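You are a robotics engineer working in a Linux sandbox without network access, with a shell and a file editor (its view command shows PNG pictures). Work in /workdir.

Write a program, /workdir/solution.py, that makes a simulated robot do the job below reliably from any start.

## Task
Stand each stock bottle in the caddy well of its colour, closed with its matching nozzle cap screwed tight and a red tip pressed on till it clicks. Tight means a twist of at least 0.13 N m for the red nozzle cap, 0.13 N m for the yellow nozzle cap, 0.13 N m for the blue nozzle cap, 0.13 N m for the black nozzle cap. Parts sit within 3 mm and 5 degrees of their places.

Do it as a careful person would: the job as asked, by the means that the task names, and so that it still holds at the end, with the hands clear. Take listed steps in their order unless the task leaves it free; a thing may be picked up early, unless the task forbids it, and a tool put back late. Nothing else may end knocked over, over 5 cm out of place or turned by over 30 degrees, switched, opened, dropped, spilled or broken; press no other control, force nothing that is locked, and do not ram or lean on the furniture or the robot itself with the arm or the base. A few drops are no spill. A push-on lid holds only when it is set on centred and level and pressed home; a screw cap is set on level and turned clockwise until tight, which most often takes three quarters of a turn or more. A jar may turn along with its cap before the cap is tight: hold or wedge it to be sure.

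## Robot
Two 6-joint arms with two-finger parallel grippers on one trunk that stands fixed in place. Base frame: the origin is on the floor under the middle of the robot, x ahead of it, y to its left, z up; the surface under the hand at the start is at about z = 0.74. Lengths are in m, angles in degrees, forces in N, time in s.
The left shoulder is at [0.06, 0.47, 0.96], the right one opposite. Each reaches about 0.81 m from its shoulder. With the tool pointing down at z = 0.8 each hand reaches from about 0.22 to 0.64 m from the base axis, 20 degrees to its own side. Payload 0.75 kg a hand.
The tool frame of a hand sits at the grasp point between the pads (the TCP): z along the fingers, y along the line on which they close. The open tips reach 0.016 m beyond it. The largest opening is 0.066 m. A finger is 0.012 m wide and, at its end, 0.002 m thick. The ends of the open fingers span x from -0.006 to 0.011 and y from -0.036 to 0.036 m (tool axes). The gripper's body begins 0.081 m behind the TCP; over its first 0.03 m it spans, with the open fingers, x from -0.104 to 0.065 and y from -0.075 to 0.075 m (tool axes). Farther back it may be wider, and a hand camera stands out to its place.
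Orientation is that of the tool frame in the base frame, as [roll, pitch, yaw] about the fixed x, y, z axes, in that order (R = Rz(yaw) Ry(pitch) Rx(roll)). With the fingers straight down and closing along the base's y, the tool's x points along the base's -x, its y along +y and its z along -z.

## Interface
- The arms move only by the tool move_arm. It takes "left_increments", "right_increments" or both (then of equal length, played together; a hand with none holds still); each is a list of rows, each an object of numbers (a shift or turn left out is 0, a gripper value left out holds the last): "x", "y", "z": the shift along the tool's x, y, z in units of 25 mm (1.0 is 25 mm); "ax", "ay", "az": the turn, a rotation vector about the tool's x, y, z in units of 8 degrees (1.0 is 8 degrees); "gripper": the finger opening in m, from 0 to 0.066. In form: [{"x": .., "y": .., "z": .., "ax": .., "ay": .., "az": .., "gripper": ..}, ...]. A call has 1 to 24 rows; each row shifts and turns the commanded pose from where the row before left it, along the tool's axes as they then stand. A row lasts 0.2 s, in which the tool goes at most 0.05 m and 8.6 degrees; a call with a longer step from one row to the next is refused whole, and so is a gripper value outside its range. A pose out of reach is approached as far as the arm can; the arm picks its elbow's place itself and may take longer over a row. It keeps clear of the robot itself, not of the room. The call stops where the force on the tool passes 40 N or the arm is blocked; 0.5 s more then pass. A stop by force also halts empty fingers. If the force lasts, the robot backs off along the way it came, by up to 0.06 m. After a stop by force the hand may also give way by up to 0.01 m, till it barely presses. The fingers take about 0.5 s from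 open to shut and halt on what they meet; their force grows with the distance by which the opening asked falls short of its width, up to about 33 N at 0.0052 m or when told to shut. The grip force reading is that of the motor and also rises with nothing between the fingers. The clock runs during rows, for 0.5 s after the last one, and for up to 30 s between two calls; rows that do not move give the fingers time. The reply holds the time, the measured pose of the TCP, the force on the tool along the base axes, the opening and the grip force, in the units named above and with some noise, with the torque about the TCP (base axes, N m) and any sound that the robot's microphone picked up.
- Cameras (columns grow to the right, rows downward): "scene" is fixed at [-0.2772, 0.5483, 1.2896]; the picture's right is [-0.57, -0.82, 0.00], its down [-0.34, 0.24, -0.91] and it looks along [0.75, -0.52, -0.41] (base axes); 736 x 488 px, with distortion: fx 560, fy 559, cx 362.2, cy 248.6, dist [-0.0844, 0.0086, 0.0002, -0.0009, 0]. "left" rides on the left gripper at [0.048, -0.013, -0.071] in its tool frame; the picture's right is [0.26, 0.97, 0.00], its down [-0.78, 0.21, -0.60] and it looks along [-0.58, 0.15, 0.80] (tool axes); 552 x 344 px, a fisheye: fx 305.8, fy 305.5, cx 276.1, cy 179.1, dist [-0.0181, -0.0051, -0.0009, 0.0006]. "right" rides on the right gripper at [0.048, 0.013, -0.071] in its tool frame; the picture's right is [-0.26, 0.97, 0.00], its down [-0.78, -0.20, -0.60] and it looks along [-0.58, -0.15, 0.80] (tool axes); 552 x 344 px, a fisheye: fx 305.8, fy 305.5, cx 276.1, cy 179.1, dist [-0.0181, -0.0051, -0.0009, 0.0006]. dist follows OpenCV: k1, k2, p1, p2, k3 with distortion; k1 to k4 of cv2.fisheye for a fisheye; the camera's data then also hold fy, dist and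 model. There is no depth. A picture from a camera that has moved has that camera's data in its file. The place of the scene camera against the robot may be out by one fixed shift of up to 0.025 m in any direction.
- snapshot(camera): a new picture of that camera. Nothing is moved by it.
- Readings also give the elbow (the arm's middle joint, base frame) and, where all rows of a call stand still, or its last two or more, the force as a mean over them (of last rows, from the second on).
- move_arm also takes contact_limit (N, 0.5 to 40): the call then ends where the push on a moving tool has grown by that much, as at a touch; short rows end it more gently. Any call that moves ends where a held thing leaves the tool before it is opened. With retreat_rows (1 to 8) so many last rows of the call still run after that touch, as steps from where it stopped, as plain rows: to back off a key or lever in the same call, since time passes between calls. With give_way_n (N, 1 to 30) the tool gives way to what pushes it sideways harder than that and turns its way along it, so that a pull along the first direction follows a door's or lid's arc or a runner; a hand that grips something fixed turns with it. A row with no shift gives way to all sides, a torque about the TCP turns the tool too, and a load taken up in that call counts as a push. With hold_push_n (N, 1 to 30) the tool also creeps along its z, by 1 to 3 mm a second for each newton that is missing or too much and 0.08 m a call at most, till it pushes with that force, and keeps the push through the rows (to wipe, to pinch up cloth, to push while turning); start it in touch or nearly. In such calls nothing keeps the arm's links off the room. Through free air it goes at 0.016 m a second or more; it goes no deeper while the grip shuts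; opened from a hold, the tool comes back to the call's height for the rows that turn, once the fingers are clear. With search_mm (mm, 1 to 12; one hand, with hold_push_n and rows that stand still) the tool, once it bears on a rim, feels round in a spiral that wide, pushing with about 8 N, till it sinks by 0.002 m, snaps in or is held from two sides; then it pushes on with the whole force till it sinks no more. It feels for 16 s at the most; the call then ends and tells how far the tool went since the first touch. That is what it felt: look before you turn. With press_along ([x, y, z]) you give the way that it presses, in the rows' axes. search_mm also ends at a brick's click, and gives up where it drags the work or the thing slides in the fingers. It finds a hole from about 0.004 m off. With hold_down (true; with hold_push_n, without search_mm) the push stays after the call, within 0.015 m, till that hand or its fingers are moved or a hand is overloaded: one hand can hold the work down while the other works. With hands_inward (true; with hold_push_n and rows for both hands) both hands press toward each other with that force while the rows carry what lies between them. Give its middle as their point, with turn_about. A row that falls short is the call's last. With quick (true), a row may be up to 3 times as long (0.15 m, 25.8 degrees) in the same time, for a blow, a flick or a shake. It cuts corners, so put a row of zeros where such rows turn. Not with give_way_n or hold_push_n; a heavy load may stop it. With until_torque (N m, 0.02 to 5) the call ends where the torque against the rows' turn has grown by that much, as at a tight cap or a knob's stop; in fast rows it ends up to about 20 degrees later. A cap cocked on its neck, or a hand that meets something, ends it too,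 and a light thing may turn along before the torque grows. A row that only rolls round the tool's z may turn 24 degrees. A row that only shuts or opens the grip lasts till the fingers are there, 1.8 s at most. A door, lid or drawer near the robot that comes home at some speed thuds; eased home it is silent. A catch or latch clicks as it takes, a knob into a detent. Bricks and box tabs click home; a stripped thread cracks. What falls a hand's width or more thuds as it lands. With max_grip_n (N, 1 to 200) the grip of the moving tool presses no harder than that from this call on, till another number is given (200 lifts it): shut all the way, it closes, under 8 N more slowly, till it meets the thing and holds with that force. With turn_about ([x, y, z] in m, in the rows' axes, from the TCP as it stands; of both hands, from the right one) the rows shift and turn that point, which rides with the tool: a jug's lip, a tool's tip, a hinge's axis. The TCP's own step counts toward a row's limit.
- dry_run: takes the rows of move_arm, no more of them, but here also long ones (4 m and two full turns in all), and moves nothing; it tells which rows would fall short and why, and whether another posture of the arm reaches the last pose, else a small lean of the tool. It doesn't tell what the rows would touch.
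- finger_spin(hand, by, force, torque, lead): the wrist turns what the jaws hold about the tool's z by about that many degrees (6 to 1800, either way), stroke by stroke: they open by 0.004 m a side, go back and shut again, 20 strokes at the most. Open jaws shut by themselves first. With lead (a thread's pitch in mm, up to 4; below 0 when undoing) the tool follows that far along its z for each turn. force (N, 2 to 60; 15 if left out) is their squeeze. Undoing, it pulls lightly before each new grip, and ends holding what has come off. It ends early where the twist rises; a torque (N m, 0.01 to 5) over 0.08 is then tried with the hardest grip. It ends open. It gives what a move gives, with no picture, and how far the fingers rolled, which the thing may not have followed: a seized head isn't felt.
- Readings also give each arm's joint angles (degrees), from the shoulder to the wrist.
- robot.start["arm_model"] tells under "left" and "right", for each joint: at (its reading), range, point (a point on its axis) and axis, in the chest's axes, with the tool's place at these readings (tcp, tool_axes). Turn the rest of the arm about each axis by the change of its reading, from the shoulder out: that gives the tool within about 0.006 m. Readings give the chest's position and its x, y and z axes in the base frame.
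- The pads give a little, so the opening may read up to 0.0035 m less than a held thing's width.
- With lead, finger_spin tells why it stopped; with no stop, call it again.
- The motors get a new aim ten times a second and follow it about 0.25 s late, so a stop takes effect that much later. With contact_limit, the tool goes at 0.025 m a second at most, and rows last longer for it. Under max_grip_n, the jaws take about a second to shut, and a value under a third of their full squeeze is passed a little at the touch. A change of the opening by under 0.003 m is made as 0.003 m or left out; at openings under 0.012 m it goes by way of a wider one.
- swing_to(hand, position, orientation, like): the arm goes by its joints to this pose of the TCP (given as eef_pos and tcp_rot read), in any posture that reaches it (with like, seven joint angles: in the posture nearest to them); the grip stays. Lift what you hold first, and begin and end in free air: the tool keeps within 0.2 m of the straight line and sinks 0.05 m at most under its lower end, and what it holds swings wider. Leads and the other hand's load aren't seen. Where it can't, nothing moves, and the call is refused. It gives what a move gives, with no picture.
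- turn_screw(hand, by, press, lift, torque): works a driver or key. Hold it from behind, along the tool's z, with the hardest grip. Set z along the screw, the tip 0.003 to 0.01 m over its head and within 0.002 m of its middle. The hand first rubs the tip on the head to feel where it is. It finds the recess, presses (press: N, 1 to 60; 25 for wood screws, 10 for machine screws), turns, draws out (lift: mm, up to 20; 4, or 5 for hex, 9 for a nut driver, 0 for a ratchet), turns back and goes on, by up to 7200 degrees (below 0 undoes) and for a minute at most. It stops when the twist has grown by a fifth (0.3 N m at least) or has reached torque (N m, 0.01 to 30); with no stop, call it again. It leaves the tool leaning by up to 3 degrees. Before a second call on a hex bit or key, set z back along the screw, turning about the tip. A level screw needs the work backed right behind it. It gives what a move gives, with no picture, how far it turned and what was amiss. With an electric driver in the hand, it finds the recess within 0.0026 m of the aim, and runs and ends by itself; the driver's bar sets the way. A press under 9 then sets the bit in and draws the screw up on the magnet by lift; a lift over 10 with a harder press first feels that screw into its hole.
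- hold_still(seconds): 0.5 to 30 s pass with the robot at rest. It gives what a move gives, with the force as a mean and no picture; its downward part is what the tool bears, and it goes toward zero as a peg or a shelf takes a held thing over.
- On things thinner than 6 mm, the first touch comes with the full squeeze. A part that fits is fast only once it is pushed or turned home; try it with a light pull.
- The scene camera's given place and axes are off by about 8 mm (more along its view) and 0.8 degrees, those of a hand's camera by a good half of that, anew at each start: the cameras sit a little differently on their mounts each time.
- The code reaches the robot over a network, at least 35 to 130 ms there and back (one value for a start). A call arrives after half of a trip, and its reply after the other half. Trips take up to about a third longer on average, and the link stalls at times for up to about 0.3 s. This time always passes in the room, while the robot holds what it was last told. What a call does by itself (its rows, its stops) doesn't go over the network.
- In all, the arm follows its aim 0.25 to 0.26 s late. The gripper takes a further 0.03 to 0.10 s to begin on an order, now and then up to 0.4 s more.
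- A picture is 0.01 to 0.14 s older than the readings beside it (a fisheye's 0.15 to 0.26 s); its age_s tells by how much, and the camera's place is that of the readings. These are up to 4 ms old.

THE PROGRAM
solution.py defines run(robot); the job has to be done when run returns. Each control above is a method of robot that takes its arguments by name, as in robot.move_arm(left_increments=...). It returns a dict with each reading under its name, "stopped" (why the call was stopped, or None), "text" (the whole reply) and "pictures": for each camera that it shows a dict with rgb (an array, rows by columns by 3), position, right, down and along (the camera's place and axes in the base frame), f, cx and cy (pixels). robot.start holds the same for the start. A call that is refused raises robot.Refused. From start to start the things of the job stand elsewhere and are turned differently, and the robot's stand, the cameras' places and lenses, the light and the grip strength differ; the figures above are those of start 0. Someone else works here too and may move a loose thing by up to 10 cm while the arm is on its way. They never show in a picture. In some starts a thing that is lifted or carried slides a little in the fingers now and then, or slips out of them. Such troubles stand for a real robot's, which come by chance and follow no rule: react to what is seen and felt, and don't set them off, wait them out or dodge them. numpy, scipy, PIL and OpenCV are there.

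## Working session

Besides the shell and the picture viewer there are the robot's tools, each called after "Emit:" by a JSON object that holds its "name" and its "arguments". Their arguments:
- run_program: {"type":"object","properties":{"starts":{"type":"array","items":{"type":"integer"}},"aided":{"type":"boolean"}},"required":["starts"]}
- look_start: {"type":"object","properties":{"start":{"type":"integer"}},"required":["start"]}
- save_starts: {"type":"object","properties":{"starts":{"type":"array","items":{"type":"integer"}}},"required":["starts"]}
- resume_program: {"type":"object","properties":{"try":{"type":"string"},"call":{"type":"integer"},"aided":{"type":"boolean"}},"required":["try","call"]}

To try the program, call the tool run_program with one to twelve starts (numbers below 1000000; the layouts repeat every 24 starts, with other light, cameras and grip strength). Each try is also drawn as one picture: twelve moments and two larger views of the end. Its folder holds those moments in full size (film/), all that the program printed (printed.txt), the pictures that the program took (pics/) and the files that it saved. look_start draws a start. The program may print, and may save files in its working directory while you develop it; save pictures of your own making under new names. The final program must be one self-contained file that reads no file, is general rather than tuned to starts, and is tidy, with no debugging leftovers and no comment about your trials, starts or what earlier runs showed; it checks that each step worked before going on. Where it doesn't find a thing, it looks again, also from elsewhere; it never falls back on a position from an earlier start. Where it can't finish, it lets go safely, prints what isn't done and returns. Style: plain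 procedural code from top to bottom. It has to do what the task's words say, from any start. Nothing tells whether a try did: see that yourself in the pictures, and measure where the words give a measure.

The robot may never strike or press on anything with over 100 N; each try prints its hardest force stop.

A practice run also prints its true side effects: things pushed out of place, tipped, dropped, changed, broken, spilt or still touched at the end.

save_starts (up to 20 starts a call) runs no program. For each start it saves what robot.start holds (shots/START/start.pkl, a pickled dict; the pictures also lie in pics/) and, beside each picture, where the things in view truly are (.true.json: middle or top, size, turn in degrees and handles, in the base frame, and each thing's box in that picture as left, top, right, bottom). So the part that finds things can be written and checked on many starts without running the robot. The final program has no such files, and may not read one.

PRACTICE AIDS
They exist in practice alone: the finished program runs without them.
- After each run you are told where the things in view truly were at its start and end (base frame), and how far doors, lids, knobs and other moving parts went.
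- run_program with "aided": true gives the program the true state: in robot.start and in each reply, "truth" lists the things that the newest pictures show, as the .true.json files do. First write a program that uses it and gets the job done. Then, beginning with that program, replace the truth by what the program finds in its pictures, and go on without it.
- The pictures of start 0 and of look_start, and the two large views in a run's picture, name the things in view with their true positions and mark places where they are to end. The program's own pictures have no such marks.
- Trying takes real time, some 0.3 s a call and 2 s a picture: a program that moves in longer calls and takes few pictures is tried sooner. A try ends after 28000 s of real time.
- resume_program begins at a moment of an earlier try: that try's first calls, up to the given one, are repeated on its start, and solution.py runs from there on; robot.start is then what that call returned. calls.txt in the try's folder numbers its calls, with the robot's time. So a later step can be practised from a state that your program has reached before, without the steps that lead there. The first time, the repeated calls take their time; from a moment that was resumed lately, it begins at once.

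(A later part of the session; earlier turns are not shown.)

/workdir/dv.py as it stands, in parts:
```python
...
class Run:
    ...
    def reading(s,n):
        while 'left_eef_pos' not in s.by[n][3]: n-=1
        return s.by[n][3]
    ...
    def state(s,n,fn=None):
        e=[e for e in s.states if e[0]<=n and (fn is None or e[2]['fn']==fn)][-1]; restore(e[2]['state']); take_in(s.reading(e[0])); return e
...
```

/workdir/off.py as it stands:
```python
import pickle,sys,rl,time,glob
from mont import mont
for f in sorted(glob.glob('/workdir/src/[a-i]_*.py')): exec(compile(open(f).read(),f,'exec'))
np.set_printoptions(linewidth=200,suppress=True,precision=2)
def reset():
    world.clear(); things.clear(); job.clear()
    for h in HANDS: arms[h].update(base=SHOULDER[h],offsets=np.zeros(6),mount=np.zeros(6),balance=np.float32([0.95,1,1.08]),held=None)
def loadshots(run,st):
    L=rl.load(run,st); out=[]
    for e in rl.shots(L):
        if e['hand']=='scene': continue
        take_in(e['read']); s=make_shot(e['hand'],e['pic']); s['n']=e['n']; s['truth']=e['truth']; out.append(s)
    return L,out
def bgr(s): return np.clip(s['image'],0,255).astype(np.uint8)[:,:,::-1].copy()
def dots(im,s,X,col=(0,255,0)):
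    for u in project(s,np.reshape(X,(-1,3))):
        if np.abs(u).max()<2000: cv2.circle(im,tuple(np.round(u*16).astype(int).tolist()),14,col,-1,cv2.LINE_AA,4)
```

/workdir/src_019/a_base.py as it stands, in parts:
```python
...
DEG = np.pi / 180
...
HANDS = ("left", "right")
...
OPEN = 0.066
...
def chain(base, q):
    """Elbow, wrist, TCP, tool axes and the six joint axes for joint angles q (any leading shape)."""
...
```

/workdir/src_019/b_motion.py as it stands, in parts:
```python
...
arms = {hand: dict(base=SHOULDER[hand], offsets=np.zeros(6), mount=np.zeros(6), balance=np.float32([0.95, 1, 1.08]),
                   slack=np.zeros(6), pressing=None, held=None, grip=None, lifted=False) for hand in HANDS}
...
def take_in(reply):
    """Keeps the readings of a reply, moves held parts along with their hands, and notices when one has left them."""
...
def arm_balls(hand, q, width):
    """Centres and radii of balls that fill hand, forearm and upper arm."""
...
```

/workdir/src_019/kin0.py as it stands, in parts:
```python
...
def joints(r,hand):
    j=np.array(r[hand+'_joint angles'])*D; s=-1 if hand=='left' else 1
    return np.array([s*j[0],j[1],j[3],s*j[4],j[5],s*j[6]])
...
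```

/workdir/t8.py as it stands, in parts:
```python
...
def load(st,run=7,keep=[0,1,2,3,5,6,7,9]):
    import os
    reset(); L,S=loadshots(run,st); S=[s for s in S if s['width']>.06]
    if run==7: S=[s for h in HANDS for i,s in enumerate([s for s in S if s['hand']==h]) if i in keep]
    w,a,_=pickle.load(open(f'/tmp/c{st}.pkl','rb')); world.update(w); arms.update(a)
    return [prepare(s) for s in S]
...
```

```bash
cd /workdir; cat src/i_job.py
```

```text
# ---------------------------------------------------------------- the job

# Heights of a part over its seat: where it is lined up, where it meets the rim, and down to where it feels for the way in.
HOVER = {"bottle": WELL_DEPTH + 0.02, "cap": 0.025, "tip": 0.024}
RIM = {"bottle": WELL_DEPTH, "cap": 0.0055, "tip": 0.0135}
PROBE = {"bottle": WELL_DEPTH - 0.012, "cap": 0.0, "tip": 0.004}
# The twist as read, which holds the wrist's friction besides the 0.13 N m that are asked for.
TIGHT = 0.24
FIRST_SPIN, LAST_SPIN = -160, 155
HOLDS = np.array([(height, angle, 0, 0.004, 0.065, 0) for height, angle in ((0.07, -80), (0.08, -80), (0.075, -70), (0.09, -85), (0.07, 80), (0.08, 80))])


def seat(kind, bottle):
    """Place, axis and way in of a cap or tip on a bottle, or of the bottle in its well."""
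    p, axis = well_floor(bottle["colour"]) if kind == "bottle" else (along_axis(bottle, CAP_SET if kind == "cap" else CAP_TIGHT + TIP_HOME), EZ)
    return p, axis, HOVER[kind] * axis


def aim(hand, bottle):
    """Carries the held part over its seat and lines it up by both cameras. Gives the tool's pose at the seat."""
    part = arms[hand]["held"]
    p, axis, rise = seat(part["kind"], bottle)
    shots = [uncovering_shot(hand, carry_over(hand, p, axis, rise))]
    shots += side_shots(hand, (p + rise + part["p"]) / 2, family(bottle) + [part])
    if part is bottle:
        line_up_with_well(hand, shots)
    else:
        base, height = family(bottle)[-1], CAP_TIGHT * len(bottle["riders"])
        if not line_up(hand, base, shots):
            lose(bottle, "is not where it was")
        put(bottle, along_axis(base, -height), base["axis"])
    return pose_for(hand, *seat(part["kind"], bottle)[:2])


def enter(hand, bottle):
    """Lowers the held part past the rim of its seat, feeling round for the way in. Gives the tool's pose at the seat."""
    kind = arms[hand]["held"]["kind"]
    axis, rim, probe = seat(kind, bottle)[1], RIM[kind], PROBE[kind]
    depths, forces = [*np.linspace(rim + 0.002, probe, 6), probe], (2, 5, 5) if kind == "cap" else ()
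    for radius in (0.0015, 0.003):
        p, R = aim(hand, bottle)
        for shift in np.vstack([np.zeros(3), radius * ring_directions(6)]):
            come_near(hand, p + shift, R, (rim + 0.004) * axis)
            if bear_down(hand, p + shift, R, axis, depths, forces) < 0.58 * rim + 0.42 * probe:
                return p + shift, R
        glide(hand, p + HOVER[kind] * axis, R, 0.3)
    raise RuntimeError(f"the {name(arms[hand]['held'])} does not go into its place")


def screwing_pose(cap_base, spin):
    """The right hand's pose on a cap, with its last joint at spin degrees."""
    heading = np.arctan2(*(cap_base - arms["right"]["base"])[1::-1]) / DEG
    return cap_base + 0.018 * EZ, tool_axes(heading, 0, spin)


def stands(bottle):
    return bottle["axis"][2] > 0.999 and abs(bottle["p"][2] - ground(bottle["p"])) < 0.004


def working_cost(bottle):
    """How hard it is to hold a bottle with the left hand where it stands while the right one turns its cap."""
    q = inverse(arms["right"]["base"], *screwing_pose(along_axis(bottle, CAP_SET + 0.04), 0))
    cost = 2 * posture_cost(q) if stands(bottle) and np.isfinite(q).all() else np.inf
    return cost + plan_grasp(bottle, ["left"], rows=HOLDS)["cost"] if np.isfinite(cost) else np.inf


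def plan_station(bottle):
    """The cost and the place of the best spot to bring a bottle to for its cap."""
    spots, plans = free_spots(bottle, RADIUS["bottle"])[:120], []
    costs = np.array([working_cost(dict(bottle, p=spot, axis=EZ)) for spot in spots]) + 0.01 * np.arange(len(spots))
    while np.isfinite(costs).any() and len(plans) < 4 and not any(cost < 2 * EASY for cost, _ in plans):
        spot = spots[costs.argmin()]
        plans.append((costs.min() + plan_grasp(bottle, HANDS, (spot, EZ, 0.03 * EZ))["cost"], spot))
        costs[norm(spots - spot) < 0.05] = np.inf
    return min(plans, key=lambda entry: entry[0], default=(np.inf, None))


def bring_to_station(bottle):
    spot = plan_station(bottle)[1]
    require(spot is not None, f"there is no room for the {name(bottle)} between the hands")
    make_ready(bottle, HANDS, (spot, EZ, 0.03 * EZ))
    set_down(pick_up(bottle, HANDS, (spot, EZ, 0.03 * EZ)), spot, EZ)


def set_cap_on(bottle, cap):
    make_ready(cap, HANDS, seat("cap", bottle))
    hand = pick_up(cap, HANDS, seat("cap", bottle))
    enter(hand, bottle)
    let_go(hand)
    put(cap, along_axis(bottle, CAP_SET), EZ)
    cap["turned"] = 0


def spin_read():
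    return joints("right")[5] / DEG


def twist():
    return np.mean([wait(0.5)["right_torque"][2] for _ in range(3)])


def take_cap(cap):
    """Winds the open right hand back and shuts it on the cap, pressing down."""
    p, R = screwing_pose(cap["p"], FIRST_SPIN)
    follow("right", paced("right", np.linspace(joints("right"), inverse(arms["right"]["base"], p + 0.008 * EZ, R), 30), 1))
    glide("right", p, R, 0.2)
    settle("right", p, R)
    set_fingers("right", 0)
    require(abs(arms["right"]["width"] - 2 * RADIUS["cap"]) < 0.004, f"the fingers have missed the {name(cap)}")
    bear_down("right", p, R, EZ, (), (2.5, 5))


def spin_cap(cap, by, force, **options):
    """Turns the right hand on the cap by so many degrees, following the thread."""
    first = spin_read()
    turns = np.linspace(0, by, int(abs(by) / 8) + 2)[1:]
    press("right", [(*screwing_pose(cap["p"] - EZ * PITCH * angle / 360, first + angle), -force * EZ) for angle in turns], **options)
    cap["p"] = cap["p"] - EZ * PITCH * (spin_read() - first) / 360
    cap["turned"] += spin_read() - first


def stroke(cap):
    """Turns the cap as far as the wrist goes, or until the twist stays high. Tells whether it is tight."""
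    for _ in range(8):
        if spin_read() < LAST_SPIN - 10:
            spin_cap(cap, min(110, LAST_SPIN - spin_read()), 5, until_torque=0.2)
            if job["reply"]["stopped"] or job["reply"]["right_torque"][2] > 0.17:
                for _ in range(4):
                    spin_cap(cap, min(4.5, LAST_SPIN + 10 - spin_read()), 2)
                    if twist() > TIGHT:
                        return True
    return False


def screw_tight(cap):
    p, R = screwing_pose(cap["p"], FIRST_SPIN)
    set_fingers("right", 0.054)
    travel("right", inverse(arms["right"]["base"], p + 0.04 * EZ, R))
    seen = refit(cap, [look("right")])
    if seen["match"] < 0.4:
        lose(cap, "does not sit on the neck")
    cap["p"] = np.r_[seen["p"][:2], cap["p"][2]]
    for _ in range(4):
        take_cap(cap)
        tight = stroke(cap)
        cocked = tight and cap["turned"] < 200 and cap["troubles"] < 2
        if cocked:
            spin_cap(cap, max(FIRST_SPIN - 8 - spin_read(), -cap["turned"] - 8), 0)
        if tight:
            let_go("right", 0.054)
            require(not cocked, f"the {name(cap)} has jammed on the neck")
            return
        ease("right")
        set_fingers("right", 0.054)
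    raise RuntimeError(f"the {name(cap)} turns without getting tight")


def sits_on(cap, bottle):
    offset = cap["p"] - bottle["p"]
    return norm(offset[:2]) < 0.005 and 0.148 < offset[2] < 0.16 and angle_between(cap["axis"], bottle["axis"]) < 7 * DEG


def close_bottle(bottle):
    """Sets the cap on, and screws it tight while the left hand holds the bottle."""
    cap = parts[bottle["number"] + len(COLOURS)]
    require(known(cap) or seek(cap), f"the {name(cap)} is nowhere to be seen")
    if not sits_on(cap, bottle):
        if working_cost(bottle) > EASY:
            bring_to_station(bottle)
        set_cap_on(bottle, cap)
    grasp(bottle, ["left"], rows=HOLDS)
    put(cap, np.r_[along_axis(bottle, CAP_SET)[:2], cap["p"][2]], EZ)
    job["handled"] = cap
    screw_tight(cap)
    bottle["riders"] = [(cap, CAP_TIGHT)]
    let_go("left")
    put(bottle, np.r_[bottle["p"][:2], ground(bottle["p"])], EZ)


def distance_to_wells(part):
    return min(norm((well_floor(colour)[0] - middle(part))[:2]) for colour in COLOURS)


def choose_tip(goal):
    """Of the tips that are easy to take, the one that the filled wells would hem in most; else the least hard one."""
    tips = loose_parts("tip")
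    require(any(map(known, tips)) or seek(tips[0]), "no tip is to be seen")
    tips = [tip for tip in tips if known(tip)]
    costs = [min(plan_grasp(tip, HANDS, goal)["cost"], 2 * EASY + plan_grasp(tip, HANDS)["cost"]) for tip in tips]
    return tips[np.argmin([max(cost, EASY) + 40 * min(distance_to_wells(tip), 0.15) + 5 * tip["troubles"] for tip, cost in zip(tips, costs)])]


def clicked():
    return "snap" in job["heard"] or "click" in job["heard"]


def press_home(hand, bottle, forces):
    """Sets the held tip over the nozzle and presses harder until it clicks; else lifts it off again. Tells whether it has clicked."""
    job["heard"] = ""
    p, R = enter(hand, bottle)
    for force in forces:
        if not clicked():
            bear_down(hand, p, R, EZ, (), (force - 3, force, force))
    ease(hand)
    if not clicked():
        glide(hand, p + HOVER["tip"] * EZ, R, 0.3)
    return clicked()


def press_tip_on(bottle):
    if working_cost(bottle) == np.inf:
        bring_to_station(bottle)
    tip = choose_tip(seat("tip", bottle))
    make_ready(tip, HANDS, seat("tip", bottle))
    hand = pick_up(tip, HANDS, seat("tip", bottle))
    require(press_home(hand, bottle, (6, 11, 16)) or press_home(hand, bottle, (6, 11, 16, 22)), "the tip has not clicked")
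    family(bottle)[1]["riders"] = [(tip, TIP_HOME)]
    let_go(hand)
    put(bottle, np.r_[bottle["p"][:2], ground(bottle["p"])], EZ)


def near_well(bottle):
    """The loose caps and tips that the bottle may stand in the way of once it is in its well."""
    floor = well_floor(bottle["colour"])[0]
    return [part for part in loose_parts("cap", "tip") if known(part) and norm((middle(part) - floor)[:2]) < 0.15]


def clear_round_well(bottle):
    """Moves away the small parts that could not be taken any more once the bottle stands in its well."""
    for part in near_well(bottle):
        place = bottle["p"], bottle["axis"]
        put(bottle, *well_floor(bottle["colour"]))
        cost = plan_grasp(part, HANDS)["cost"]
        put(bottle, *place)
        if cost > EASY:
            lay_handier(part, HANDS, None, cost - 2)


def in_well(bottle):
    floor, axis = well_floor(bottle["colour"])
    return norm(bottle["p"] - floor) < 0.004 and angle_between(bottle["axis"], axis) < 5 * DEG


def stand_in_well(bottle):
    clear_round_well(bottle)
    make_ready(bottle, HANDS, seat("bottle", bottle))
    hand = pick_up(bottle, HANDS, seat("bottle", bottle))
    p, R = enter(hand, bottle)
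    floor, axis = well_floor(bottle["colour"])
    arms[hand]["lifted"] = False
    height = bear_down(hand, p, R, axis, np.linspace(WELL_DEPTH - 0.013, 0, 7), (2, 4, 4))
    let_go(hand)
    put(bottle, floor, axis)
    if height > 0.008:
        lose(bottle, "does not reach the floor of its well")


def next_bottle(bottles):
    """A bottle that is begun, else the easiest to fetch; later come those that gave trouble, and those whose well is by a part that is hemmed in."""
    costs = [0 if bottle["riders"] or working_cost(bottle) < EASY else min(plan_station(bottle)[0], 300) for bottle in bottles]
    for k, bottle in enumerate(bottles):
        floor = well_floor(bottle["colour"])[0]
        hemmed_in = [part for part in near_well(bottle) if not bottle["riders"] and plan_grasp(part, HANDS)["cost"] == np.inf]
        costs[k] += 400 * (bottle["troubles"] // 4) + sum(100 - 400 * norm((middle(part) - floor)[:2]) for part in hemmed_in)
    return bottles[np.argmin(costs)]


def finish(bottle):
    if not bottle["riders"]:
        close_bottle(bottle)
    if len(family(bottle)) < 3:
        press_tip_on(bottle)
    if not in_well(bottle):
        stand_in_well(bottle)
    bottle["done"] = True


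def find_bottles():
    for bottle in loose_parts("bottle"):
        if not known(bottle) and bottle["number"] not in job["gone"] and not seek(bottle):
            job["gone"].append(bottle["number"])


def withdraw(hand):
    """Lifts an empty hand straight up over the bottles, as far as that is free, and parks it."""
    path = raised(hand, joints(hand), max(OVER_BOTTLES + 0.06 - tool_pose(hand)[0][2], 0))
    room = arm_gaps(hand, path, arms[hand]["width"])
    free = np.cumprod((room > np.minimum(room[0], 0.008) - 0.001).all(1)).sum()
    if free > 2:
        follow(hand, paced(hand, path[:free], 0.6))
    park(hand)


def free_hands():
    """Lets go of what stands by itself, puts down what is in the air, and withdraws both hands."""
    for hand in HANDS[::-1]:
        arm = arms[hand]
        if not arm["lifted"]:
            if arm["held"] or job["reply"][hand + "_gripper_force"] > 5:
                let_go(hand, min(arm["width"] + 0.012, OPEN))
            withdraw(hand)
    for hand in HANDS:
        if arms[hand]["lifted"]:
            arms[hand]["tries"] += 1
            if arms[hand]["tries"] > 3:
                let_go(hand)
            else:
                find_bottles()
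                park(other_hand(hand))
                lay_aside(hand)
            withdraw(hand)


def get_bearings():
    """Surveys the table, from other places too if need be, until the arms agree on where caddy and board are."""
    shots = []
    for shift in (0.0, 0.03, -0.02):
        world.clear()
        shots += survey(SURVEY, shift)
        if calibrate(shots):
            return shots
    raise RuntimeError("caddy and board are not found")


def undisturbed():
    """Whether a glance by each hand shows every part in its place."""
    shots = [prepare(shot) for shot in survey(SURVEY[3:4])]
    return not any(absent(thing, shots) for thing in things)


def work(shots):
    """Finishes bottle after bottle. Looks over the whole table after any trouble and at the end."""
    for _ in range(40):
        bottle = job["handled"] = None
        try:
            if shots is None:
                free_hands()
                shots = [prepare(shot) for shot in survey(SURVEY)]
                find_caddy(shots)
                check_done(shots)
            if shots:
                take_stock(shots)
            find_bottles()
            left = [part for part in loose_parts("bottle") if known(part) and not part["done"] and part["troubles"] < 10]
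            if not left:
                return
            bottle = next_bottle(left)
            finish(bottle)
            free_hands()
            shots = [] if len(left) > 1 and undisturbed() else None
        except (RuntimeError, ValueError, job["robot"].Refused) as trouble:
            print(f"Trouble: {trouble}.")
            shots = None
            for part in parts:
                part["troubles"] += part is bottle or part is job["handled"]


def run(robot):
    job.update(robot=robot, gone=[])
    take_in(robot.start)
    try:
        work(get_bearings())
        free_hands()
    except (RuntimeError, ValueError, robot.Refused) as trouble:
        print(f"Given up: {trouble}.")
    for bottle in loose_parts("bottle"):
        if not bottle["done"]:
            print(f"Not done: the {name(bottle)}.")
```

```bash
cd /workdir; cat t41.py; cat exp/dbg.py; cat dv.py; grep -n '!!' runs/019_start127/trace.txt
```

```text
from dv import *
r=Run(int(sys.argv[1]),int(sys.argv[2])); h=sys.argv[3]; C=commanded(r,h)
for n in range(int(sys.argv[4]),int(sys.argv[5])):
    if n in C:
        R=r.by[n][3]; print(n,len(r.by[n][2][h+'_increments']),'aim',(C[n][0]/DEG).round(0),'read',(C[n][1]/DEG).round(0),R['t']); print('    ',[l for l in R['text'].split('\n') if not l.startswith(('left_','right_','t:','chest'))][:3])
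# ---- development wrapper: logs state and fits
import copy as _cp, base64 as _b64, zlib as _z, traceback as _tb
np.set_printoptions(linewidth=200,suppress=True,precision=1)
_G=globals(); _depth=[0]; _nt=[0]; _MAXT=8; _tr=open('trace.txt','w')
def _state(): return _pk.dumps((parts,things,arms,world,job.get('gone')))
def _say(*a): print('%d %.0f'%(job['robot']._n-1,job['reply']['t']),'.'*_depth[0],*a,file=_tr,flush=True)
def _short(x):
    if isinstance(x,dict) and 'kind' in x: return name(x)+str(x['number'])
    if isinstance(x,str): return x
    return ''
def _wrap(n,after=None,state=True):
    f=_G[n]
    def g(*a,**k):
        if state: job['robot'].note('state',fn=n,state=_state()); _say(n,*[s for s in map(_short,a) if s]); _depth[0]+=1
        try: r=f(*a,**k)
        except (RuntimeError,ValueError) as e:
            if not hasattr(e,'told'):
                e.told=1; _say('!!',e,_tb.format_exc()[-900:] if isinstance(e,ValueError) else ''); _nt[0]+=1
                if _nt[0]>=_MAXT: raise KeyError('too many troubles')
            raise
        finally: _depth[0]-=state
        if after: after(r,*a,**k)
        return r
    _G[n]=g
def _fit(r,t,views,spread,frame=np.eye(3),slack=.005):
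    if _quiet[0]: return
    job['robot'].note('fit',before={k:t[k] for k in('kind','colour','number','p','axis')},after={k:v for k,v in r.items() if k!='riders'},shots=[s.get('n') for s,_ in views],ats=[s['at'] for s,_ in views],spread=spread,frame=frame,state=_state())
    _say(' fit',name(t),[s.get('n') for s,_ in views],'d',(middle(r)-middle(t))@frame*1000,'%.1f'%(angle_between(r['axis'],t['axis'])/DEG),'m%.2f a%.2f c%.2f'%(r['match'],r['agreement'],r['contrast']))
_quiet=[0]
def _hush(n):
    f=_G[n]
    def g(*a,**k):
        _quiet[0]+=1
        try: return f(*a,**k)
        finally: _quiet[0]-=1
    _G[n]=g
_wrap('fit',_fit,False); _hush('take_stock'); _hush('search')
_wrap('take_shot',lambda r,h:r.update(n=job['robot']._n-1),False)
_plan={}
_wrap('plan_grasp',lambda r,*a,**k:_plan.update(r),False)
def _desc(h,t):
    g=arms[h]['grip']; return '[%d. %d. %.1f %.0f]'%((([.0034,0,_plan['depth']]-g[0])@g[1])*1000,np.arctan2(g[1][0],-g[1][2])/DEG,_plan['depth']*1000,_plan['opening']*1000)
def _F(h): r=job['reply']; return 'F%s o%.1f %s %s'%(np.array(r[h+'_contact_force']),r[h+'_opening']*1000,r['stopped'] or '',r.get('heard',''))
_wrap('shut_on',lambda r,h,t,o:_say(' shut',h,_desc(h,t),'cost %.1f'%_plan['cost'],'e',(tool_pose(h)[0]-_plan['p'])*1000,_F(h),job['reply'][h+'_gripper_force']),False)
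_wrap('bear_down',lambda r,h,p,R,ax,d,f:_say(' bear',f,'e',(tool_pose(h)[0]-p)*1000,'%.1f'%(norm(turn_vector(tool_pose(h)[1]@R.T))/DEG),_F(h)),False)
_wrap('come_near',lambda r,h,p,R,w:_say(' near e',(tool_pose(h)[0]-p-w)*1000,'%.1f'%(norm(turn_vector(tool_pose(h)[1]@R.T))/DEG),_F(h)),False)
_wrap('spin_cap',lambda r,c,by,f,**k:_say(' spin %.0f turned %.0f'%(by,c['turned']),'T',job['reply']['right_torque'][2],'e',(tool_pose('right')[0]-c['p']-.018*EZ)*1000,_F('right')[:50]),False)
_wrap('twist',lambda r:_say(' twist %.2f'%r),False)
_wrap('fit_caddy',lambda r,s,*a:_say(' caddy',[x.get('n') for x in s],(r[0][0]-world['caddy'][0])*1000,'%.2f'%r[1]),False)
_wrap('absent',lambda r,p,s:r and _say(' ABSENT',name(p)),False)
_wrap('take_stock',lambda r,s:_say(' stock missing',[name(p) for p in parts if not known(p)]))
_hush('check_grip'); _g={}
def _cg(h,shots,f=check_grip):
    g=arms[h]['grip']; f(h,shots); n=arms[h]['grip']; t=arms[h]['held']; c=BODY[t['kind']]/2
    _say(' grip',name(t),[s.get('n') for s in shots],'unchanged' if n is g else ((n[0]+c*n[1]-g[0]-c*g[1])*1000,round(angle_between(n[1],g[1])/DEG,1)))
check_grip=_cg
def _lu(h,base,shots,f=line_up):
    job['robot'].note('state',fn='line_up',state=_state(),shots=[s.get('n') for s in shots]); t=arms[h]['held']; a=(t['p'],base['p'],shots[-1]['at']); _fp.clear(); r=f(h,base,shots); shots=max(_fp,key=lambda e:e[0])[2]
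    _say(' line_up held',(t['p']-a[0])*1000,'base',(base['p']-a[1])*1000,'side',(shots[-1]['at']-a[2])*1000,r,[round(e[0]) for e in _fp]); return r
line_up=_lu; _fp=[]
_wrap('fit_pair',lambda r,*a:_fp.append(r),False)
_wrap('settle',lambda r,h,p,R,*a:norm(tool_pose(h)[0]-p)>.002 and _say(' UNSETTLED',(tool_pose(h)[0]-p)*1000,_F(h)),False)
for _n in 'survey seek close_bottle bring_to_station grasp set_down set_cap_on screw_tight press_tip_on aim side_shots stand_in_well lay_aside lay_handier free_hands let_go work'.split(): _wrap(_n)
_run=run
def run(robot):
    robot=_Log(robot)
    try:
        if 'RESUME' not in _G: _run(robot)
        else:
            a,b,c,d,e=_pk.loads(_z.decompress(_b64.b64decode(RESUME))); parts[:]=a; things[:]=b; arms.update(c); world.update(d); job.update(robot=robot,gone=e); take_in(robot.start)
            try: resumed()
            except RuntimeError as t: print('Trouble',t)
    except Exception: print(_tb.format_exc()[-900:])
    job['robot'].note('state',fn='end',state=_state()); print('END t=%.0f'%job['reply']['t'],sum(p['done'] for p in parts),'of 4')
from off import *
def restore(b):
    import pickle
    a,t,c,d,e=pickle.loads(b); parts[:]=a; things[:]=t; arms.update(c); world.clear(); world.update(d); job['gone']=e
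class Run:
    def __init__(s,run,st):
        s.L=rl.load(run,st,decode=False); s.by={e[0]:e for e in s.L if not e[1].startswith('note')}
        s.fits=[e for e in s.L if e[1]=='note:fit']; s.states=[e for e in s.L if e[1]=='note:state']
    def reading(s,n):
        while 'left_eef_pos' not in s.by[n][3]: n-=1
        return s.by[n][3]
    def shot(s,n):
        (h,p),=s.by[n][3]['pictures'].items(); p=dict(p,rgb=cv2.imdecode(p['rgb'],1)[:,:,::-1].copy())
        keep={k:dict(v) for k,v in arms.items()}
        for a in arms.values(): a['held']=None
        take_in(s.reading(n)); x=prepare(make_shot(h,p)); x['n']=n; x['truth']=s.by[n][3].get('truth')
        for k in keep: arms[k].update(keep[k])
        return x
    def state(s,n,fn=None):
        e=[e for e in s.states if e[0]<=n and (fn is None or e[2]['fn']==fn)][-1]; restore(e[2]['state']); take_in(s.reading(e[0])); return e
def crop(s,fs,n=400,zoom=.6,mask=False):
    if isinstance(fs,dict): fs=[fs]
    u=project(s,np.vstack([hull_points(f) for f in fs])); c=(u.min(0)+u.max(0))/2; h=max((u.max(0)-u.min(0)).max()*zoom,20); k=n/2/h
    im=bgr(s)
    if mask: im=(im*(0.6+0.4*s['clear'][...,None])).astype(np.uint8)
    im=cv2.warpAffine(im,np.array([[k,0,n/2-k*c[0]],[0,k,n/2-k*c[1]]]),(n,n),flags=cv2.INTER_CUBIC)
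    for f in fs:
        for p in project(s,outline(f,s['at'],RADIUS[f['kind']]/6)[0]): cv2.circle(im,tuple(np.round((p-c)*k+n/2).astype(int).tolist()),1,(0,255,0),-1)
    return im
def tr(s,kind=None):
    return [(t['name'],np.round(np.array(t.get('centre',t.get('top')))*1000,1).tolist(),t.get('tilt')) for t in s['truth'] or [] if kind is None or kind in t['name']]
def commanded(r,hand):
    """commanded joint angles after each call (valid until the first stop)"""
    p,R=read_pose(r.by[0][3],hand); out={}; q=read_joints(r.by[0][3],hand)
    for n in sorted(r.by):
        e=r.by[n]; rows=e[2].get(hand+'_increments')
        if not rows: continue
        for w in rows:
            p=p+R@np.array([w.get(k,0) for k in 'xyz'])*.025; R=R@turn(np.array([w.get(k,0) for k in('ax','ay','az')])*8*DEG)
        rd=read_joints(e[3],hand)
        if e[3]['stopped']: p,R=read_pose(e[3],hand)
        out[n]=(inverse(SHOULDER[hand],p,R,rd),rd)
    return out
147:297 560 .... !! the black cap is not where it was 
319:647 1220 .... !! the right arm does not get where it is sent 
```

```bash
cd /workdir; sed -n 305,330p runs/019_start127/trace.txt; ./py t41.py 19 127 right 630 670; ./py t41.py 19 127 left 630 670 | head -20
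```

```text
613 1162 ... side_shots left
618 1173 ...  fit blue cap [613, 617] d [ 0.  0. -0.] 0.0 m0.85 a0.77 c0.69
618 1173 ...  line_up held [ 1.1 -0.1  2.6] base [-1.3  2.6 -0.8] side [-0.4  0.8 -1.1] True [194, 187, 195, 194, 194, 194, 195, 194, 195, 194, 194, 194, 195, 194, 194, 198, 194, 194]
620 1177 ..  near e [-0.1 -0.4 -0.1] 0.5 F[ 0.1 -0.9  0.9] o11.9  
621 1179 ..  bear () e [1.5 0.5 4. ] 0.9 F[ 0.8 -0.1  1.3] o11.9  
622 1180 ..  bear (3, 6, 6) e [1.3 0.5 2.9] 0.5 F[ 0.3 -0.1 11.1] o11.9  snap
623 1181 .. let_go left
626 1185 . stand_in_well blue bottle2
626 1185 .. grasp blue bottle2
630 1190 ...  fit blue bottle [630] d [ 1.6  0.1 -0.3] 0.1 m0.82 a0.85 c0.65
633 1194 ...  shut left [129. -85. 6.0 65] cost 1.0 e [ 2.1 -0.7 -0.6] F[-1.3  2.9  3.4] o49.6   25.7
634 1197 .. aim left blue bottle2
637 1201 ...  grip blue bottle [637] (array([-1.6, -0.2,  3.9]), np.float64(5.2))
637 1201 ... side_shots left
647 1220 .... !! the right arm does not get where it is sent 
647 1220 . free_hands
651 1229 .. lay_aside left
651 1229 ... set_down left
654 1235 ....  grip blue bottle [654] (array([ 2.1,  0.7, -3.7]), np.float64(5.3))
658 1242 ....  near e [ 0.4  0.8 -0.4] 0.2 F[-1.5  3.1  0.6] o49.6  
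659 1243 ....  bear (1, 2.5, 2.5) e [-0.3  0.3 -0.8] 0.2 F[-0.2  0.5  3. ] o49.6  
659 1243 .... let_go left
664 1254 . survey
720 1366 .  caddy [668, 672, 675, 678, 681, 684, 687, 690, 696, 700, 703, 706, 709, 712, 715, 718] [ 0.6  0.1 -0. ] 0.97
720 1366 .  fit red bottle [675, 703, 718, 690, 681, 687, 678, 672] d [0.7 1.2 0.1] 0.3 m0.94 a0.79 c0.69
720 1366 .  fit red tip [675, 690, 678, 681, 672, 668, 684, 696] d [ 0.2  1.1 -0.1] 0.0 m0.94 a0.74 c0.57
638 1 aim [ 19. -33. 116.  -2.  97.  16.] read [ 17. -33. 116.  -2.  96.  13.] 1204.6
     ["right joints allow a turn about the tool's z of: [160.0, -180.0]"]
639 24 aim [  36.   23.  125.    2.  -35. -111.] read [  35.   23.  124.   -0.  -34. -109.] 1210.0
     ["right joints allow a turn about the tool's z of: [280.0, -60.0]"]
640 5 aim [  39.   33.  126.    1.  -58. -131.] read [  38.   32.  125.   -0.  -57. -129.] 1211.6
     ["right joints allow a turn about the tool's z of: [300.0, -40.0]"]
643 24 aim [ 21. -25. 118.  -3.  75.  -3.] read [ 30.   8. 122.  10.  -0. -87.] 1215.8
     ["right hand out of reach, approached as far as the arm can: row 11 (row 11: the arm can't take that pose from this posture; short by 0.007 m and 3.0 degrees)", "right joints allow a turn about the tool's z of: [360.0, -150.0]"]
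644 5 aim [ 19. -33. 116.  -3.  96.  17.] read [ 27.   5. 125.  18.  -0. -87.] 1218.1
     ['right hand out of reach, approached as far as the arm can: row 2 (row 2: joint 6 at its end (1 is at the shoulder); short by 0.013 m and 3.0 degrees)', "right joints allow a turn about the tool's z of: [360.0, -20.0]"]
645 19 aim [  -8.   -9.   40.  -91. -141.  -20.] read [ 27.   4. 126.  21.  -0. -90.] 1218.9
     ['right hand out of reach, approached as far as the arm can: row 1 (row 1: joint 6 at its end (1 is at the shoulder); short by 0.005 m and 2.0 degrees)', "right joints allow a turn about the tool's z of: [360.0, -20.0]"]
646 19 aim [-52.  nan  nan  nan  nan  nan] read [ 27.   4. 126.  23.  -0. -91.] 1219.7
     ['right hand out of reach, approached as far as the arm can: row 1 (row 1: joint 6 at its end (1 is at the shoulder); short by 0.005 m and 2.0 degrees)', "right joints allow a turn about the tool's z of: [360.0, -20.0]"]
647 19 aim [-83.  nan  nan  nan  nan  nan] read [ 27.   4. 126.  25.  -0. -92.] 1220.5
     ['right hand out of reach, approached as far as the arm can: row 1 (row 1: joint 6 at its end (1 is at the shoulder); short by 0.005 m and 2.0 degrees)', "right joints allow a turn about the tool's z of: [360.0, -20.0]"]
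648 10 aim [-80.  nan  nan  nan  nan  nan] read [  27.    2.  126.   59.   -1. -126.] 1222.1
     ['right hand out of reach, approached as far as the arm can: row 5 (row 5: joint 6 at its end (1 is at the shoulder); short by 0.009 m and 1.0 degrees)', "right joints allow a turn about the tool's z of: [360.0, -20.0]"]
649 21 aim [-89.  nan  nan  nan  nan  nan] read [  28.    2.  126.   70.   -1. -135.] 1223.1
     ['right hand out of reach, approached as far as the arm can: row 2 (row 2: joint 6 at its end (1 is at the shoulder); short by 0.018 m and 7.0 degrees)', "right joints allow a turn about the tool's z of: [360.0, -50.0]"]
650 22 aim [-88.  nan  nan  nan  nan  nan] read [  28.    1.  126.   72.   -0. -135.] 1224.1
     ['right hand out of reach, approached as far as the arm can: row 1 (row 1: joint 6 at its end (1 is at the shoulder); short by 0.003 m and 1.0 degrees)', "right joints allow a turn about the tool's z of: [360.0, -280.0]"]
651 22 aim [-93.  nan  nan  nan  nan  nan] read [ 17. -33. 117.  -2.  96.  13.] 1229.1
     ["right joints allow a turn about the tool's z of: [160.0, -180.0]"]
631 1 aim [-71.  77.  80. -17. -71. -13.] read [-61.  40. 110.  -2. -54.  -3.] 1190.5
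     ["left joints allow a turn about the tool's z of: [170.0, -170.0]"]
632 9 aim [-70.  80.  70. -16. -64. -11.] read [-61.  44. 101.  -2. -50.  -3.] 1192.9
     ["left joints allow a turn about the tool's z of: [170.0, -170.0]"]
633 1 aim [-70.  80.  70. -16. -64. -11.] read [-61.  44. 101.  -2. -50.  -3.] 1194.4
     ["left joints allow a turn about the tool's z of: [170.0, -170.0]"]
634 8 aim [-69.  70.  82. -15. -66. -12.] read [-61.  38. 102.  -2. -44.  -3.] 1196.6
     ["left joints allow a turn about the tool's z of: [170.0, -170.0]"]
635 14 aim [-58.  78.  54. -47. -46.  12.] read [-53.  49.  71. -47. -33.  35.] 1200.0
     ["left joints allow a turn about the tool's z of: [140.0, -210.0]"]
652 20 aim [-70.  70.  80. -15. -59. -12.] read [-62.  37. 101.  -4. -38.  -1.] 1233.8
     ["left joints allow a turn about the tool's z of: [170.0, -170.0]"]
655 6 aim [-71.  78.  73. -17. -65. -11.] read [-62.  43. 101.  -3. -49.  -2.] 1239.2
     ["left joints allow a turn about the tool's z of: [170.0, -170.0]"]
656 1 aim [-71.  79.  71. -17. -64. -11.] read [-62.  43. 101.  -3. -49.  -2.] 1239.9
     ["left joints allow a turn about the tool's z of: [170.0, -170.0]"]
657 2 aim [-71.  79.  71. -17. -65. -11.] read [-62.  43. 101.  -3. -49.  -2.] 1240.9
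     ["left joints allow a turn about the tool's z of: [170.0, -170.0]"]
658 2 aim [-71.  79.  71. -17. -65. -11.] read [-62.  43. 101.  -3. -50.  -2.] 1241.9
     ["left joints allow a turn about the tool's z of: [170.0, -170.0]"]
```

```bash
cd /workdir; grep -n '!!' runs/019_start1*/trace.txt | cut -c1-220
```

```text
runs/019_start120/trace.txt:162:337 657 ... !! the red tip is not where it was 
runs/019_start122/trace.txt:165:382 708 .. !! the tip has not clicked 
runs/019_start122/trace.txt:388:826 1493 ... !! the fingers have missed the yellow cap 
runs/019_start122/trace.txt:404:1028 1915 ... !! the right arm was stopped: stopped in row 22 (right hand): the arm was blocked (forearm on something outside); the commanded pose is now the measured one 
runs/019_start122/trace.txt:418:1223 2312 ... !! the right arm was stopped: stopped in row 22 (right hand): the arm was blocked (forearm on something outside); the commanded pose is now the measured one 
runs/019_start122/trace.txt:432:1418 2703 ... !! the right arm was stopped: stopped in row 22 (right hand): the arm was blocked (forearm on something outside); the commanded pose is now the measured one 
runs/019_start122/trace.txt:446:1613 3100 ... !! the right arm was stopped: stopped in row 22 (right hand): the arm was blocked (forearm on something outside); the commanded pose is now the measured one 
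runs/019_start122/trace.txt:460:1808 3508 ... !! the right arm was stopped: stopped in row 22 (right hand): the arm was blocked (forearm on something outside); the commanded pose is now the measured one 
runs/019_start122/trace.txt:474:2003 3913 ... !! the right arm was stopped: stopped in row 16 (right hand): the arm was blocked; the commanded pose is now the measured one 
runs/019_start123/trace.txt:275:641 1187 .... !! the blue cap is not where it was 
runs/019_start126/trace.txt:142:331 654 ... !! the left arm finds no free way 
runs/019_start127/trace.txt:147:297 560 .... !! the black cap is not where it was 
runs/019_start127/trace.txt:319:647 1220 .... !! the right arm does not get where it is sent 
runs/019_start140/trace.txt:286:596 1132 .... !! the yellow bottle is not where it was 
runs/019_start140/trace.txt:329:682 1318 .... !! the yellow cap is not where it was 
runs/019_start142/trace.txt:61:185 372 ... !! the black bottle has slipped out of the fingers 
runs/019_start142/trace.txt:194:481 914 .. !! the red tip does not go into its place 
runs/019_start142/trace.txt:335:803 1553 .... !! the yellow bottle has slipped out of the fingers 
```

```bash
cd /workdir; grep -n -B3 -A3 'swing_to' exp/*.py | head -60; cat > t42.py <<'E'
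from dv import *
import glob
for d in sorted(glob.glob('runs/01[89]_start*')):
    run,st=int(d[5:8]),int(d.split('start')[1]); r=Run(run,st); cross=0; last={}
    out=[]
    for n in sorted(r.by):
        e=r.by[n]; R=e[3]
        if not isinstance(R,dict) or 'left_joint angles' not in R: continue
        for h in HANDS:
            p=R[h+'_joint angles'][5]
            if h in last and p*last[h]<0: cross+=1
            last[h]=p
        t=R.get('text','')
        if 'out of reach' in t: out.append((n,[l for l in t.split('\n') if 'out of reach' in l][0][:6]+[l for l in t.split('\n') if 'out of reach' in l][0][58:190],R['left_joint angles'][5],R['right_joint angles'][5]))
    print(d,'crossings',cross)
    for o in out: print('   ',*o)
E
./py t42.py
```

```text
exp/e1.py-4-    def go(hand,p,R,pic=True):
exp/e1.py-5-        p=np.array(p,float); q=ik(hand,p,R)
exp/e1.py-6-        if q is None: print('no ik',p); return
exp/e1.py:7:        try: r=robot.swing_to(hand=hand,position=[float(x) for x in p],orientation=rpy(R),like=like(hand,q))
exp/e1.py-8-        except robot.Refused as e: print('refused',e); return
exp/e1.py-9-        r=robot.hold_still(seconds=0.5)
exp/e1.py-10-        pm,Rm=pose(r,hand)
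--
exp/e2.py-3-    def go(hand,p,R,pic=True):
exp/e2.py-4-        p=np.array(p,float); q=ik(hand,p,R)
exp/e2.py-5-        if q is None: print('no ik',p); return
exp/e2.py:6:        try: r=robot.swing_to(hand=hand,position=[float(x) for x in p],orientation=rpy(R),like=like(hand,q))
exp/e2.py-7-        except robot.Refused as e: print('refused',p); return
exp/e2.py-8-        r=robot.hold_still(seconds=0.5)
exp/e2.py-9-        if pic: robot.snapshot(camera=hand)
--
exp/e4.py-1-def run(robot):
exp/e4.py-2-    robot=begin(robot); h='right'; B=SHOULDER[h]
exp/e4.py-3-    p=np.array([0.33,-0.10,0.98]); R=tool_axes(55,0,-30); q=inverse(B,p,R)
exp/e4.py:4:    take_in(robot.swing_to(hand=h,position=p.tolist(),orientation=Rotation.from_matrix(R).as_euler('xyz',degrees=True).tolist()))
exp/e4.py-5-    for d in [3,.2,.2,.1,.1,-.2,-.2,-.2,-.2,-.2,-.2,-.2,-.2,-3,-.3,.6,.6,.6,-1.3,1.3,-1.3,1.3,-6,6]:
exp/e4.py-6-        q1=q+d*DEG*np.array([1,1,-1,1,1,1])
exp/e4.py-7-        n=int(abs(d)//2+1); P=[forward(B,x) for x in np.linspace(q,q1,n+1)]
runs/018_start106 crossings 20
runs/018_start113 crossings 18
runs/018_start115 crossings 28
    414 left hrow 4 (row 4: the arm can't take that pose from this posture; short by 0.01 m and 3.0 degrees) 1.2 96.7
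runs/018_start121 crossings 16
runs/019_start120 crossings 18
runs/019_start122 crossings 20
    709 right  row 9 (row 9: the arm can't take that pose from this posture; short by 0.027 m and 6.0 degrees) 43.9 -1.2
runs/019_start123 crossings 18
runs/019_start126 crossings 14
    333 left hrow 7 (row 7: the arm can't take that pose from this posture; short by 0.032 m and 6.0 degrees) -0.1 96.9
    567 left hrow 9 (row 9: the arm can't take that pose from this posture; short by 0.011 m and 2.0 degrees) -0.5 85.2
runs/019_start127 crossings 31
    182 right  row 2 (row 2: the arm can't take that pose from this posture; short by 0.012 m and 4.0 degrees) 97.1 1.3
    442 left hrow 7 (row 7: the arm can't take that pose from this posture; short by 0.011 m and 5.0 degrees) 0.7 95.7
    643 right  row 11 (row 11: the arm can't take that pose from this posture; short by 0.007 m and 3.0 degrees) -32.9 -0.1
    644 right  row 2 (row 2: joint 6 at its end (1 is at the shoulder); short by 0.013 m and 3.0 degrees) -33.0 0.0
    645 right  row 1 (row 1: joint 6 at its end (1 is at the shoulder); short by 0.005 m and 2.0 degrees) -33.0 -0.1
    646 right  row 1 (row 1: joint 6 at its end (1 is at the shoulder); short by 0.005 m and 2.0 degrees) -33.0 -0.1
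    647 right  row 1 (row 1: joint 6 at its end (1 is at the shoulder); short by 0.005 m and 2.0 degrees) -33.0 -0.2
    648 right  row 5 (row 5: joint 6 at its end (1 is at the shoulder); short by 0.009 m and 1.0 degrees) -33.0 -1.4
    649 right  row 2 (row 2: joint 6 at its end (1 is at the shoulder); short by 0.018 m and 7.0 degrees) -33.0 -1.2
    650 right  row 1 (row 1: joint 6 at its end (1 is at the shoulder); short by 0.003 m and 1.0 degrees) -33.0 0.0
runs/019_start128 crossings 22
runs/019_start129 crossings 14
runs/019_start132 crossings 22
    358 right  row 18 (row 18: the arm can't take that pose from this posture; short by 0.004 m and 2.0 degrees) 95.5 0.7
    359 right  row 1 (row 1: the arm can't take that pose from this posture; short by 0.02 m and 1.0 degrees) 95.5 0.5
    603 left hrow 20 (row 20: the arm can't take that pose from this posture; short by 0.007 m and 1.0 degrees) 1.4 99.2
    604 left hrow 1 (row 1: the arm can't take that pose from this posture; short by 0.013 m and 1.0 degrees) 0.6 99.2
runs/019_start134 crossings 20
runs/019_start140 crossings 26
runs/019_start142 crossings 24
runs/019_start143 crossings 20
    496 left hrow 12 (row 12: the arm can't take that pose from this posture; short by 0.028 m and 6.0 degrees) -0.9 83.1
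```

```bash
cd /workdir; grep -n -A4 'def like' src/kin0.py; cat > t43.py <<'E'
from dv import *
r=Run(19,127); print([k for k in r.by[643][3]]); 
r=Run(19,122)
for n in (1028,2003):
    r.state(n); take_in(r.reading(n)); R=r.by[n][3]
    print(R['text'][:1500])
    for h in ('right',):
        e,w,p,Rr,_=chain(arms[h]['base'],joints(h)); print(e*1000,w*1000,p*1000,Rr[:,2]*100, joints(h)/DEG)
        c,rad=arm_balls(h,joints(h),OPEN); print('min y',(c[:,1]-rad).min(), 'max x',(c[:,0]+rad).max(),'min z',(c[:,2]-rad).min(), 'max z',(c[:,2]+rad).max())
E
./py t43.py
```

```text
28:def like(hand,q):
29-    s=-1 if hand=='left' else 1
30-    return [float(x/D) for x in (s*q[0],q[1],0,q[2],s*q[3],q[4],s*q[5])]
31-def pose(r,hand): return np.array(r[hand+'_eef_pos']),Rot.from_euler('xyz',r[hand+'_tcp_rot'],degrees=True).as_matrix()
32-def rpy(R): return [float(x) for x in Rot.from_matrix(R).as_euler('xyz',degrees=True)]
['stopped', 'text', 't', 'left_eef_pos', 'left_tcp_rot', 'left_contact_force', 'left_torque', 'left_opening', 'left_gripper_force', 'left_joint angles', 'left_elbow', 'right_eef_pos', 'right_tcp_rot', 'right_contact_force', 'right_torque', 'right_opening', 'right_gripper_force', 'right_joint angles', 'right_elbow', 'right hand out of reach, approached as far as the arm can', "right joints allow a turn about the tool's z of", 'chest position', 'chest axes', 'truth', 'pictures']
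t: 1915.2
left_eef_pos: [0.2425, 0.4237, 1.0802]
left_tcp_rot: [176.6, 1.1, 178.2]
left_contact_force: [-0.3, -0.7, -0.6]
left_mean force: [-0.35, -0.32, 0.09]
left_torque: [0.03, 0.05, 0.0]
left_opening: 0.0655
left_gripper_force: 0.1
left_joint angles: [17.9, -32.5, 0.0, 115.9, -3.6, 96.5, 15.7]
left_elbow: [-0.046, 0.5039, 1.245]
right_eef_pos: [0.6086, -0.5109, 0.8882]
right_tcp_rot: [-164.2, 25.3, -69.1]
right_contact_force: [-2.5, 0.5, -0.3]
right_mean force: [-1.52, 0.68, -0.88]
right_torque: [0.02, -0.05, -0.01]
right_opening: 0.066
right_gripper_force: 0.0
right_joint angles: [-14.5, 44.5, 0.0, 58.9, 30.0, 79.3, -128.4]
right_elbow: [0.305, -0.533, 1.1318]
chest position: [0.0, 0.0001, 0.96]
chest axes: [[1.0, 0.0, 0.0], [0.0, 1.0, 0.0], [0.0, 0.0, 1.0]]
hardest press of base, trunk or arm so far: 34 N
stops so far: 1
[ 303.69 -535.89 1130.18] [ 586.63 -609.62 1063.  ] [ 612.17 -509.98  891.84] [ 12.79  49.9  -85.71] [ -14.61   44.36   58.58   31.65   79.05 -129.67]
min y -0.6457704941629155 max x 0.6790962645041275 min z 0.8656584244412959 max z 1.180175540791907
t: 3913.1
left_eef_pos: [0.241, 0.4249, 1.0789]
left_tcp_rot: [176.5, 1.2, 177.9]
left_contact_force: [0.1, -0.6, 0.0]
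left_mean force: [-0.2, -0.5, 0.13]
left_torque: [0.0, -0.03, 0.04]
left_opening: 0.0655
left_gripper_force: 0.1
left_joint angles: [17.9, -32.8, 0.0, 116.3, -3.7, 96.3, 15.4]
left_elbow: [-0.047, 0.505, 1.2443]
right_eef_pos: [0.5952, -0.533, 0.8915]
right_tcp_rot: [172.5, 20.8, -119.1]
right_contact_force: [0.6, 0.2, 0.1]
right_mean force: [0.51, 0.12, -0.12]
right_torque: [0.03, -0.05, -0.01]
right_opening: 0.066
right_gripper_force: 0.1
right_joint angles: [-14.7, 43.0, 0.0, 58.9, 22.2, 81.2, -81.1]
right_elbow: [0.2999, -0.5329, 1.1389]
chest position: [0.0001, 0.0002, 0.9601]
chest axes: [[1.0, 0.0, 0.0], [0.0, 1.0, 0.0], [0.0, 0.0, 1.0]]
hardest press of base, trunk or arm so far: 36 N
stops so far: 6
[ 298.83 -535.07 1137.14] [ 583.25 -609.71 1077.66] [ 598.7  -531.67  894.49] [  7.74  39.08 -91.72] [-14.71  42.76  58.67  23.75  80.91 -82.33]
min y -0.6458288974984294 max x 0.6683890796073828 min z 0.8736161441147982 max z 1.1871351509284673
```

View /workdir/start0/pics/000_scene.png

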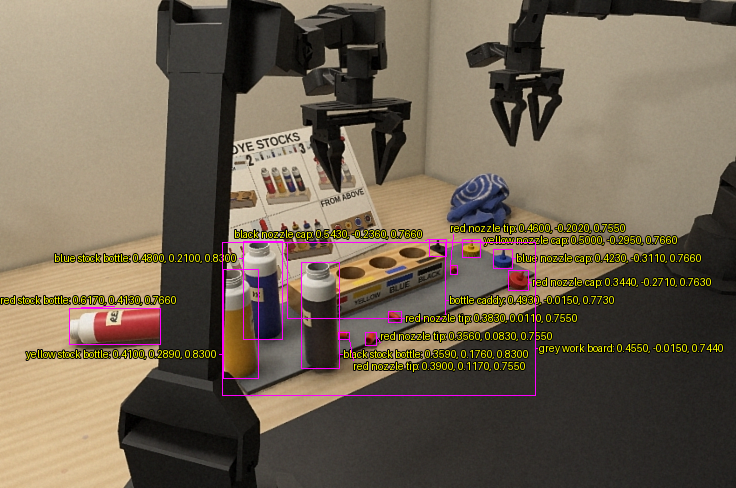

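```bash
cd /workdir; cat > t44.py <<'E'
import cv2, json, numpy as np, glob
ims=[]
for s in range(24):
    f=glob.glob(f'shots/{s}/pics/*scene.png')[0]; im=cv2.imread(f); c=json.load(open(f[:-4]+'.json')); t=json.load(open(f[:-4]+'.true.json'))
    if s==0: print(c)
    L=t if isinstance(t,list) else t.get('things',t)
    b=[x for x in L if 'board' in x['name']]
    print(s,np.round(c['position'],3),np.round(c['along'],2),b and b[0].get('centre',b[0].get('top')), b and b[0].get('turn'))
    ims.append(cv2.resize(im,(368,244),interpolation=cv2.INTER_AREA))
cv2.imwrite('v/a.png',np.vstack([np.hstack(ims[i:i+4]) for i in range(0,24,4)]))
E
./py t44.py
```

```text
{'position': [-0.2772, 0.5483, 1.2896], 'right': [-0.5732, -0.8194, 0.0], 'down': [-0.3385, 0.2368, -0.9107], 'along': [0.7462, -0.522, -0.4131], 'f': 560.0, 'cx': 362.2, 'cy': 248.6, 'fy': 559.0, 'dist': [-0.0844, 0.0086, 0.0002, -0.0009, 0], 'model': 'radial', 'age_s': 0.105}
0 [-0.277  0.548  1.29 ] [ 0.75 -0.52 -0.41] [0.455, -0.015, 0.744] None
1 [ 0.12  -0.008  1.752] [ 0.23 -0.1  -0.97] [0.405, -0.065, 0.744] None
2 [-0.228 -0.482  1.172] [ 0.75  0.55 -0.36] [0.455, -0.015, 0.744] None
3 [ 0.171 -0.04   1.714] [ 0.27  0.04 -0.96] [0.455, -0.015, 0.744] None
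4 [ 0.175 -0.465  1.621] [ 0.27  0.51 -0.82] [0.455, -0.015, 0.744] None
5 [0.118 0.75  1.204] [ 0.36 -0.86 -0.35] [0.455, -0.015, 0.744] None
6 [-0.075  0.159  2.027] [ 0.38 -0.12 -0.92] [0.405, -0.015, 0.744] None
7 [0.27  0.824 1.393] [ 0.16 -0.77 -0.62] [0.505, -0.015, 0.744] None
8 [-0.011  0.008  1.75 ] [ 0.38 -0.06 -0.92] [0.405, -0.065, 0.744] None
9 [ 0.222 -0.175  1.721] [ 0.12  0.15 -0.98] [0.455, -0.015, 0.744] None
10 [0.316 0.066 1.709] [ 0.16 -0.1  -0.98] [0.505, -0.015, 0.744] None
11 [ 0.16  -0.37   2.007] [ 0.25  0.3  -0.92] [0.505, -0.015, 0.744] None
12 [0.213 0.159 1.727] [ 0.29 -0.27 -0.92] [0.505, -0.115, 0.744] None
13 [-0.006 -0.054  2.123] [ 0.27 -0.01 -0.96] [0.455, -0.115, 0.744] None
14 [-0.012  0.061  2.091] [ 0.31  0.   -0.95] [0.455, -0.015, 0.744] None
15 [ 0.146 -0.024  1.695] [ 0.29 -0.06 -0.95] [0.455, -0.07, 0.744] None
16 [0.258 0.771 1.19 ] [ 0.16 -0.92 -0.35] [0.455, -0.015, 0.744] None
17 [0.182 0.164 1.765] [ 0.29 -0.17 -0.94] [0.455, -0.065, 0.744] None
18 [ 0.018 -0.218  2.003] [ 0.33  0.15 -0.93] [0.458, -0.012, 0.744] None
19 [0.209 0.783 1.143] [ 0.32 -0.89 -0.33] [0.505, -0.115, 0.744] None
20 [-0.256  0.436  1.441] [ 0.62 -0.52 -0.59] [0.405, -0.065, 0.744] None
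21 [ 0.034 -0.19   2.023] [ 0.28  0.09 -0.96] [0.408, -0.064, 0.744] None
22 [ 0.184 -0.129  1.79 ] [ 0.26  0.07 -0.96] [0.461, -0.11, 0.744] None
23 [ 0.201 -0.175  1.77 ] [ 0.19  0.14 -0.97] [0.455, -0.065, 0.744] None
```

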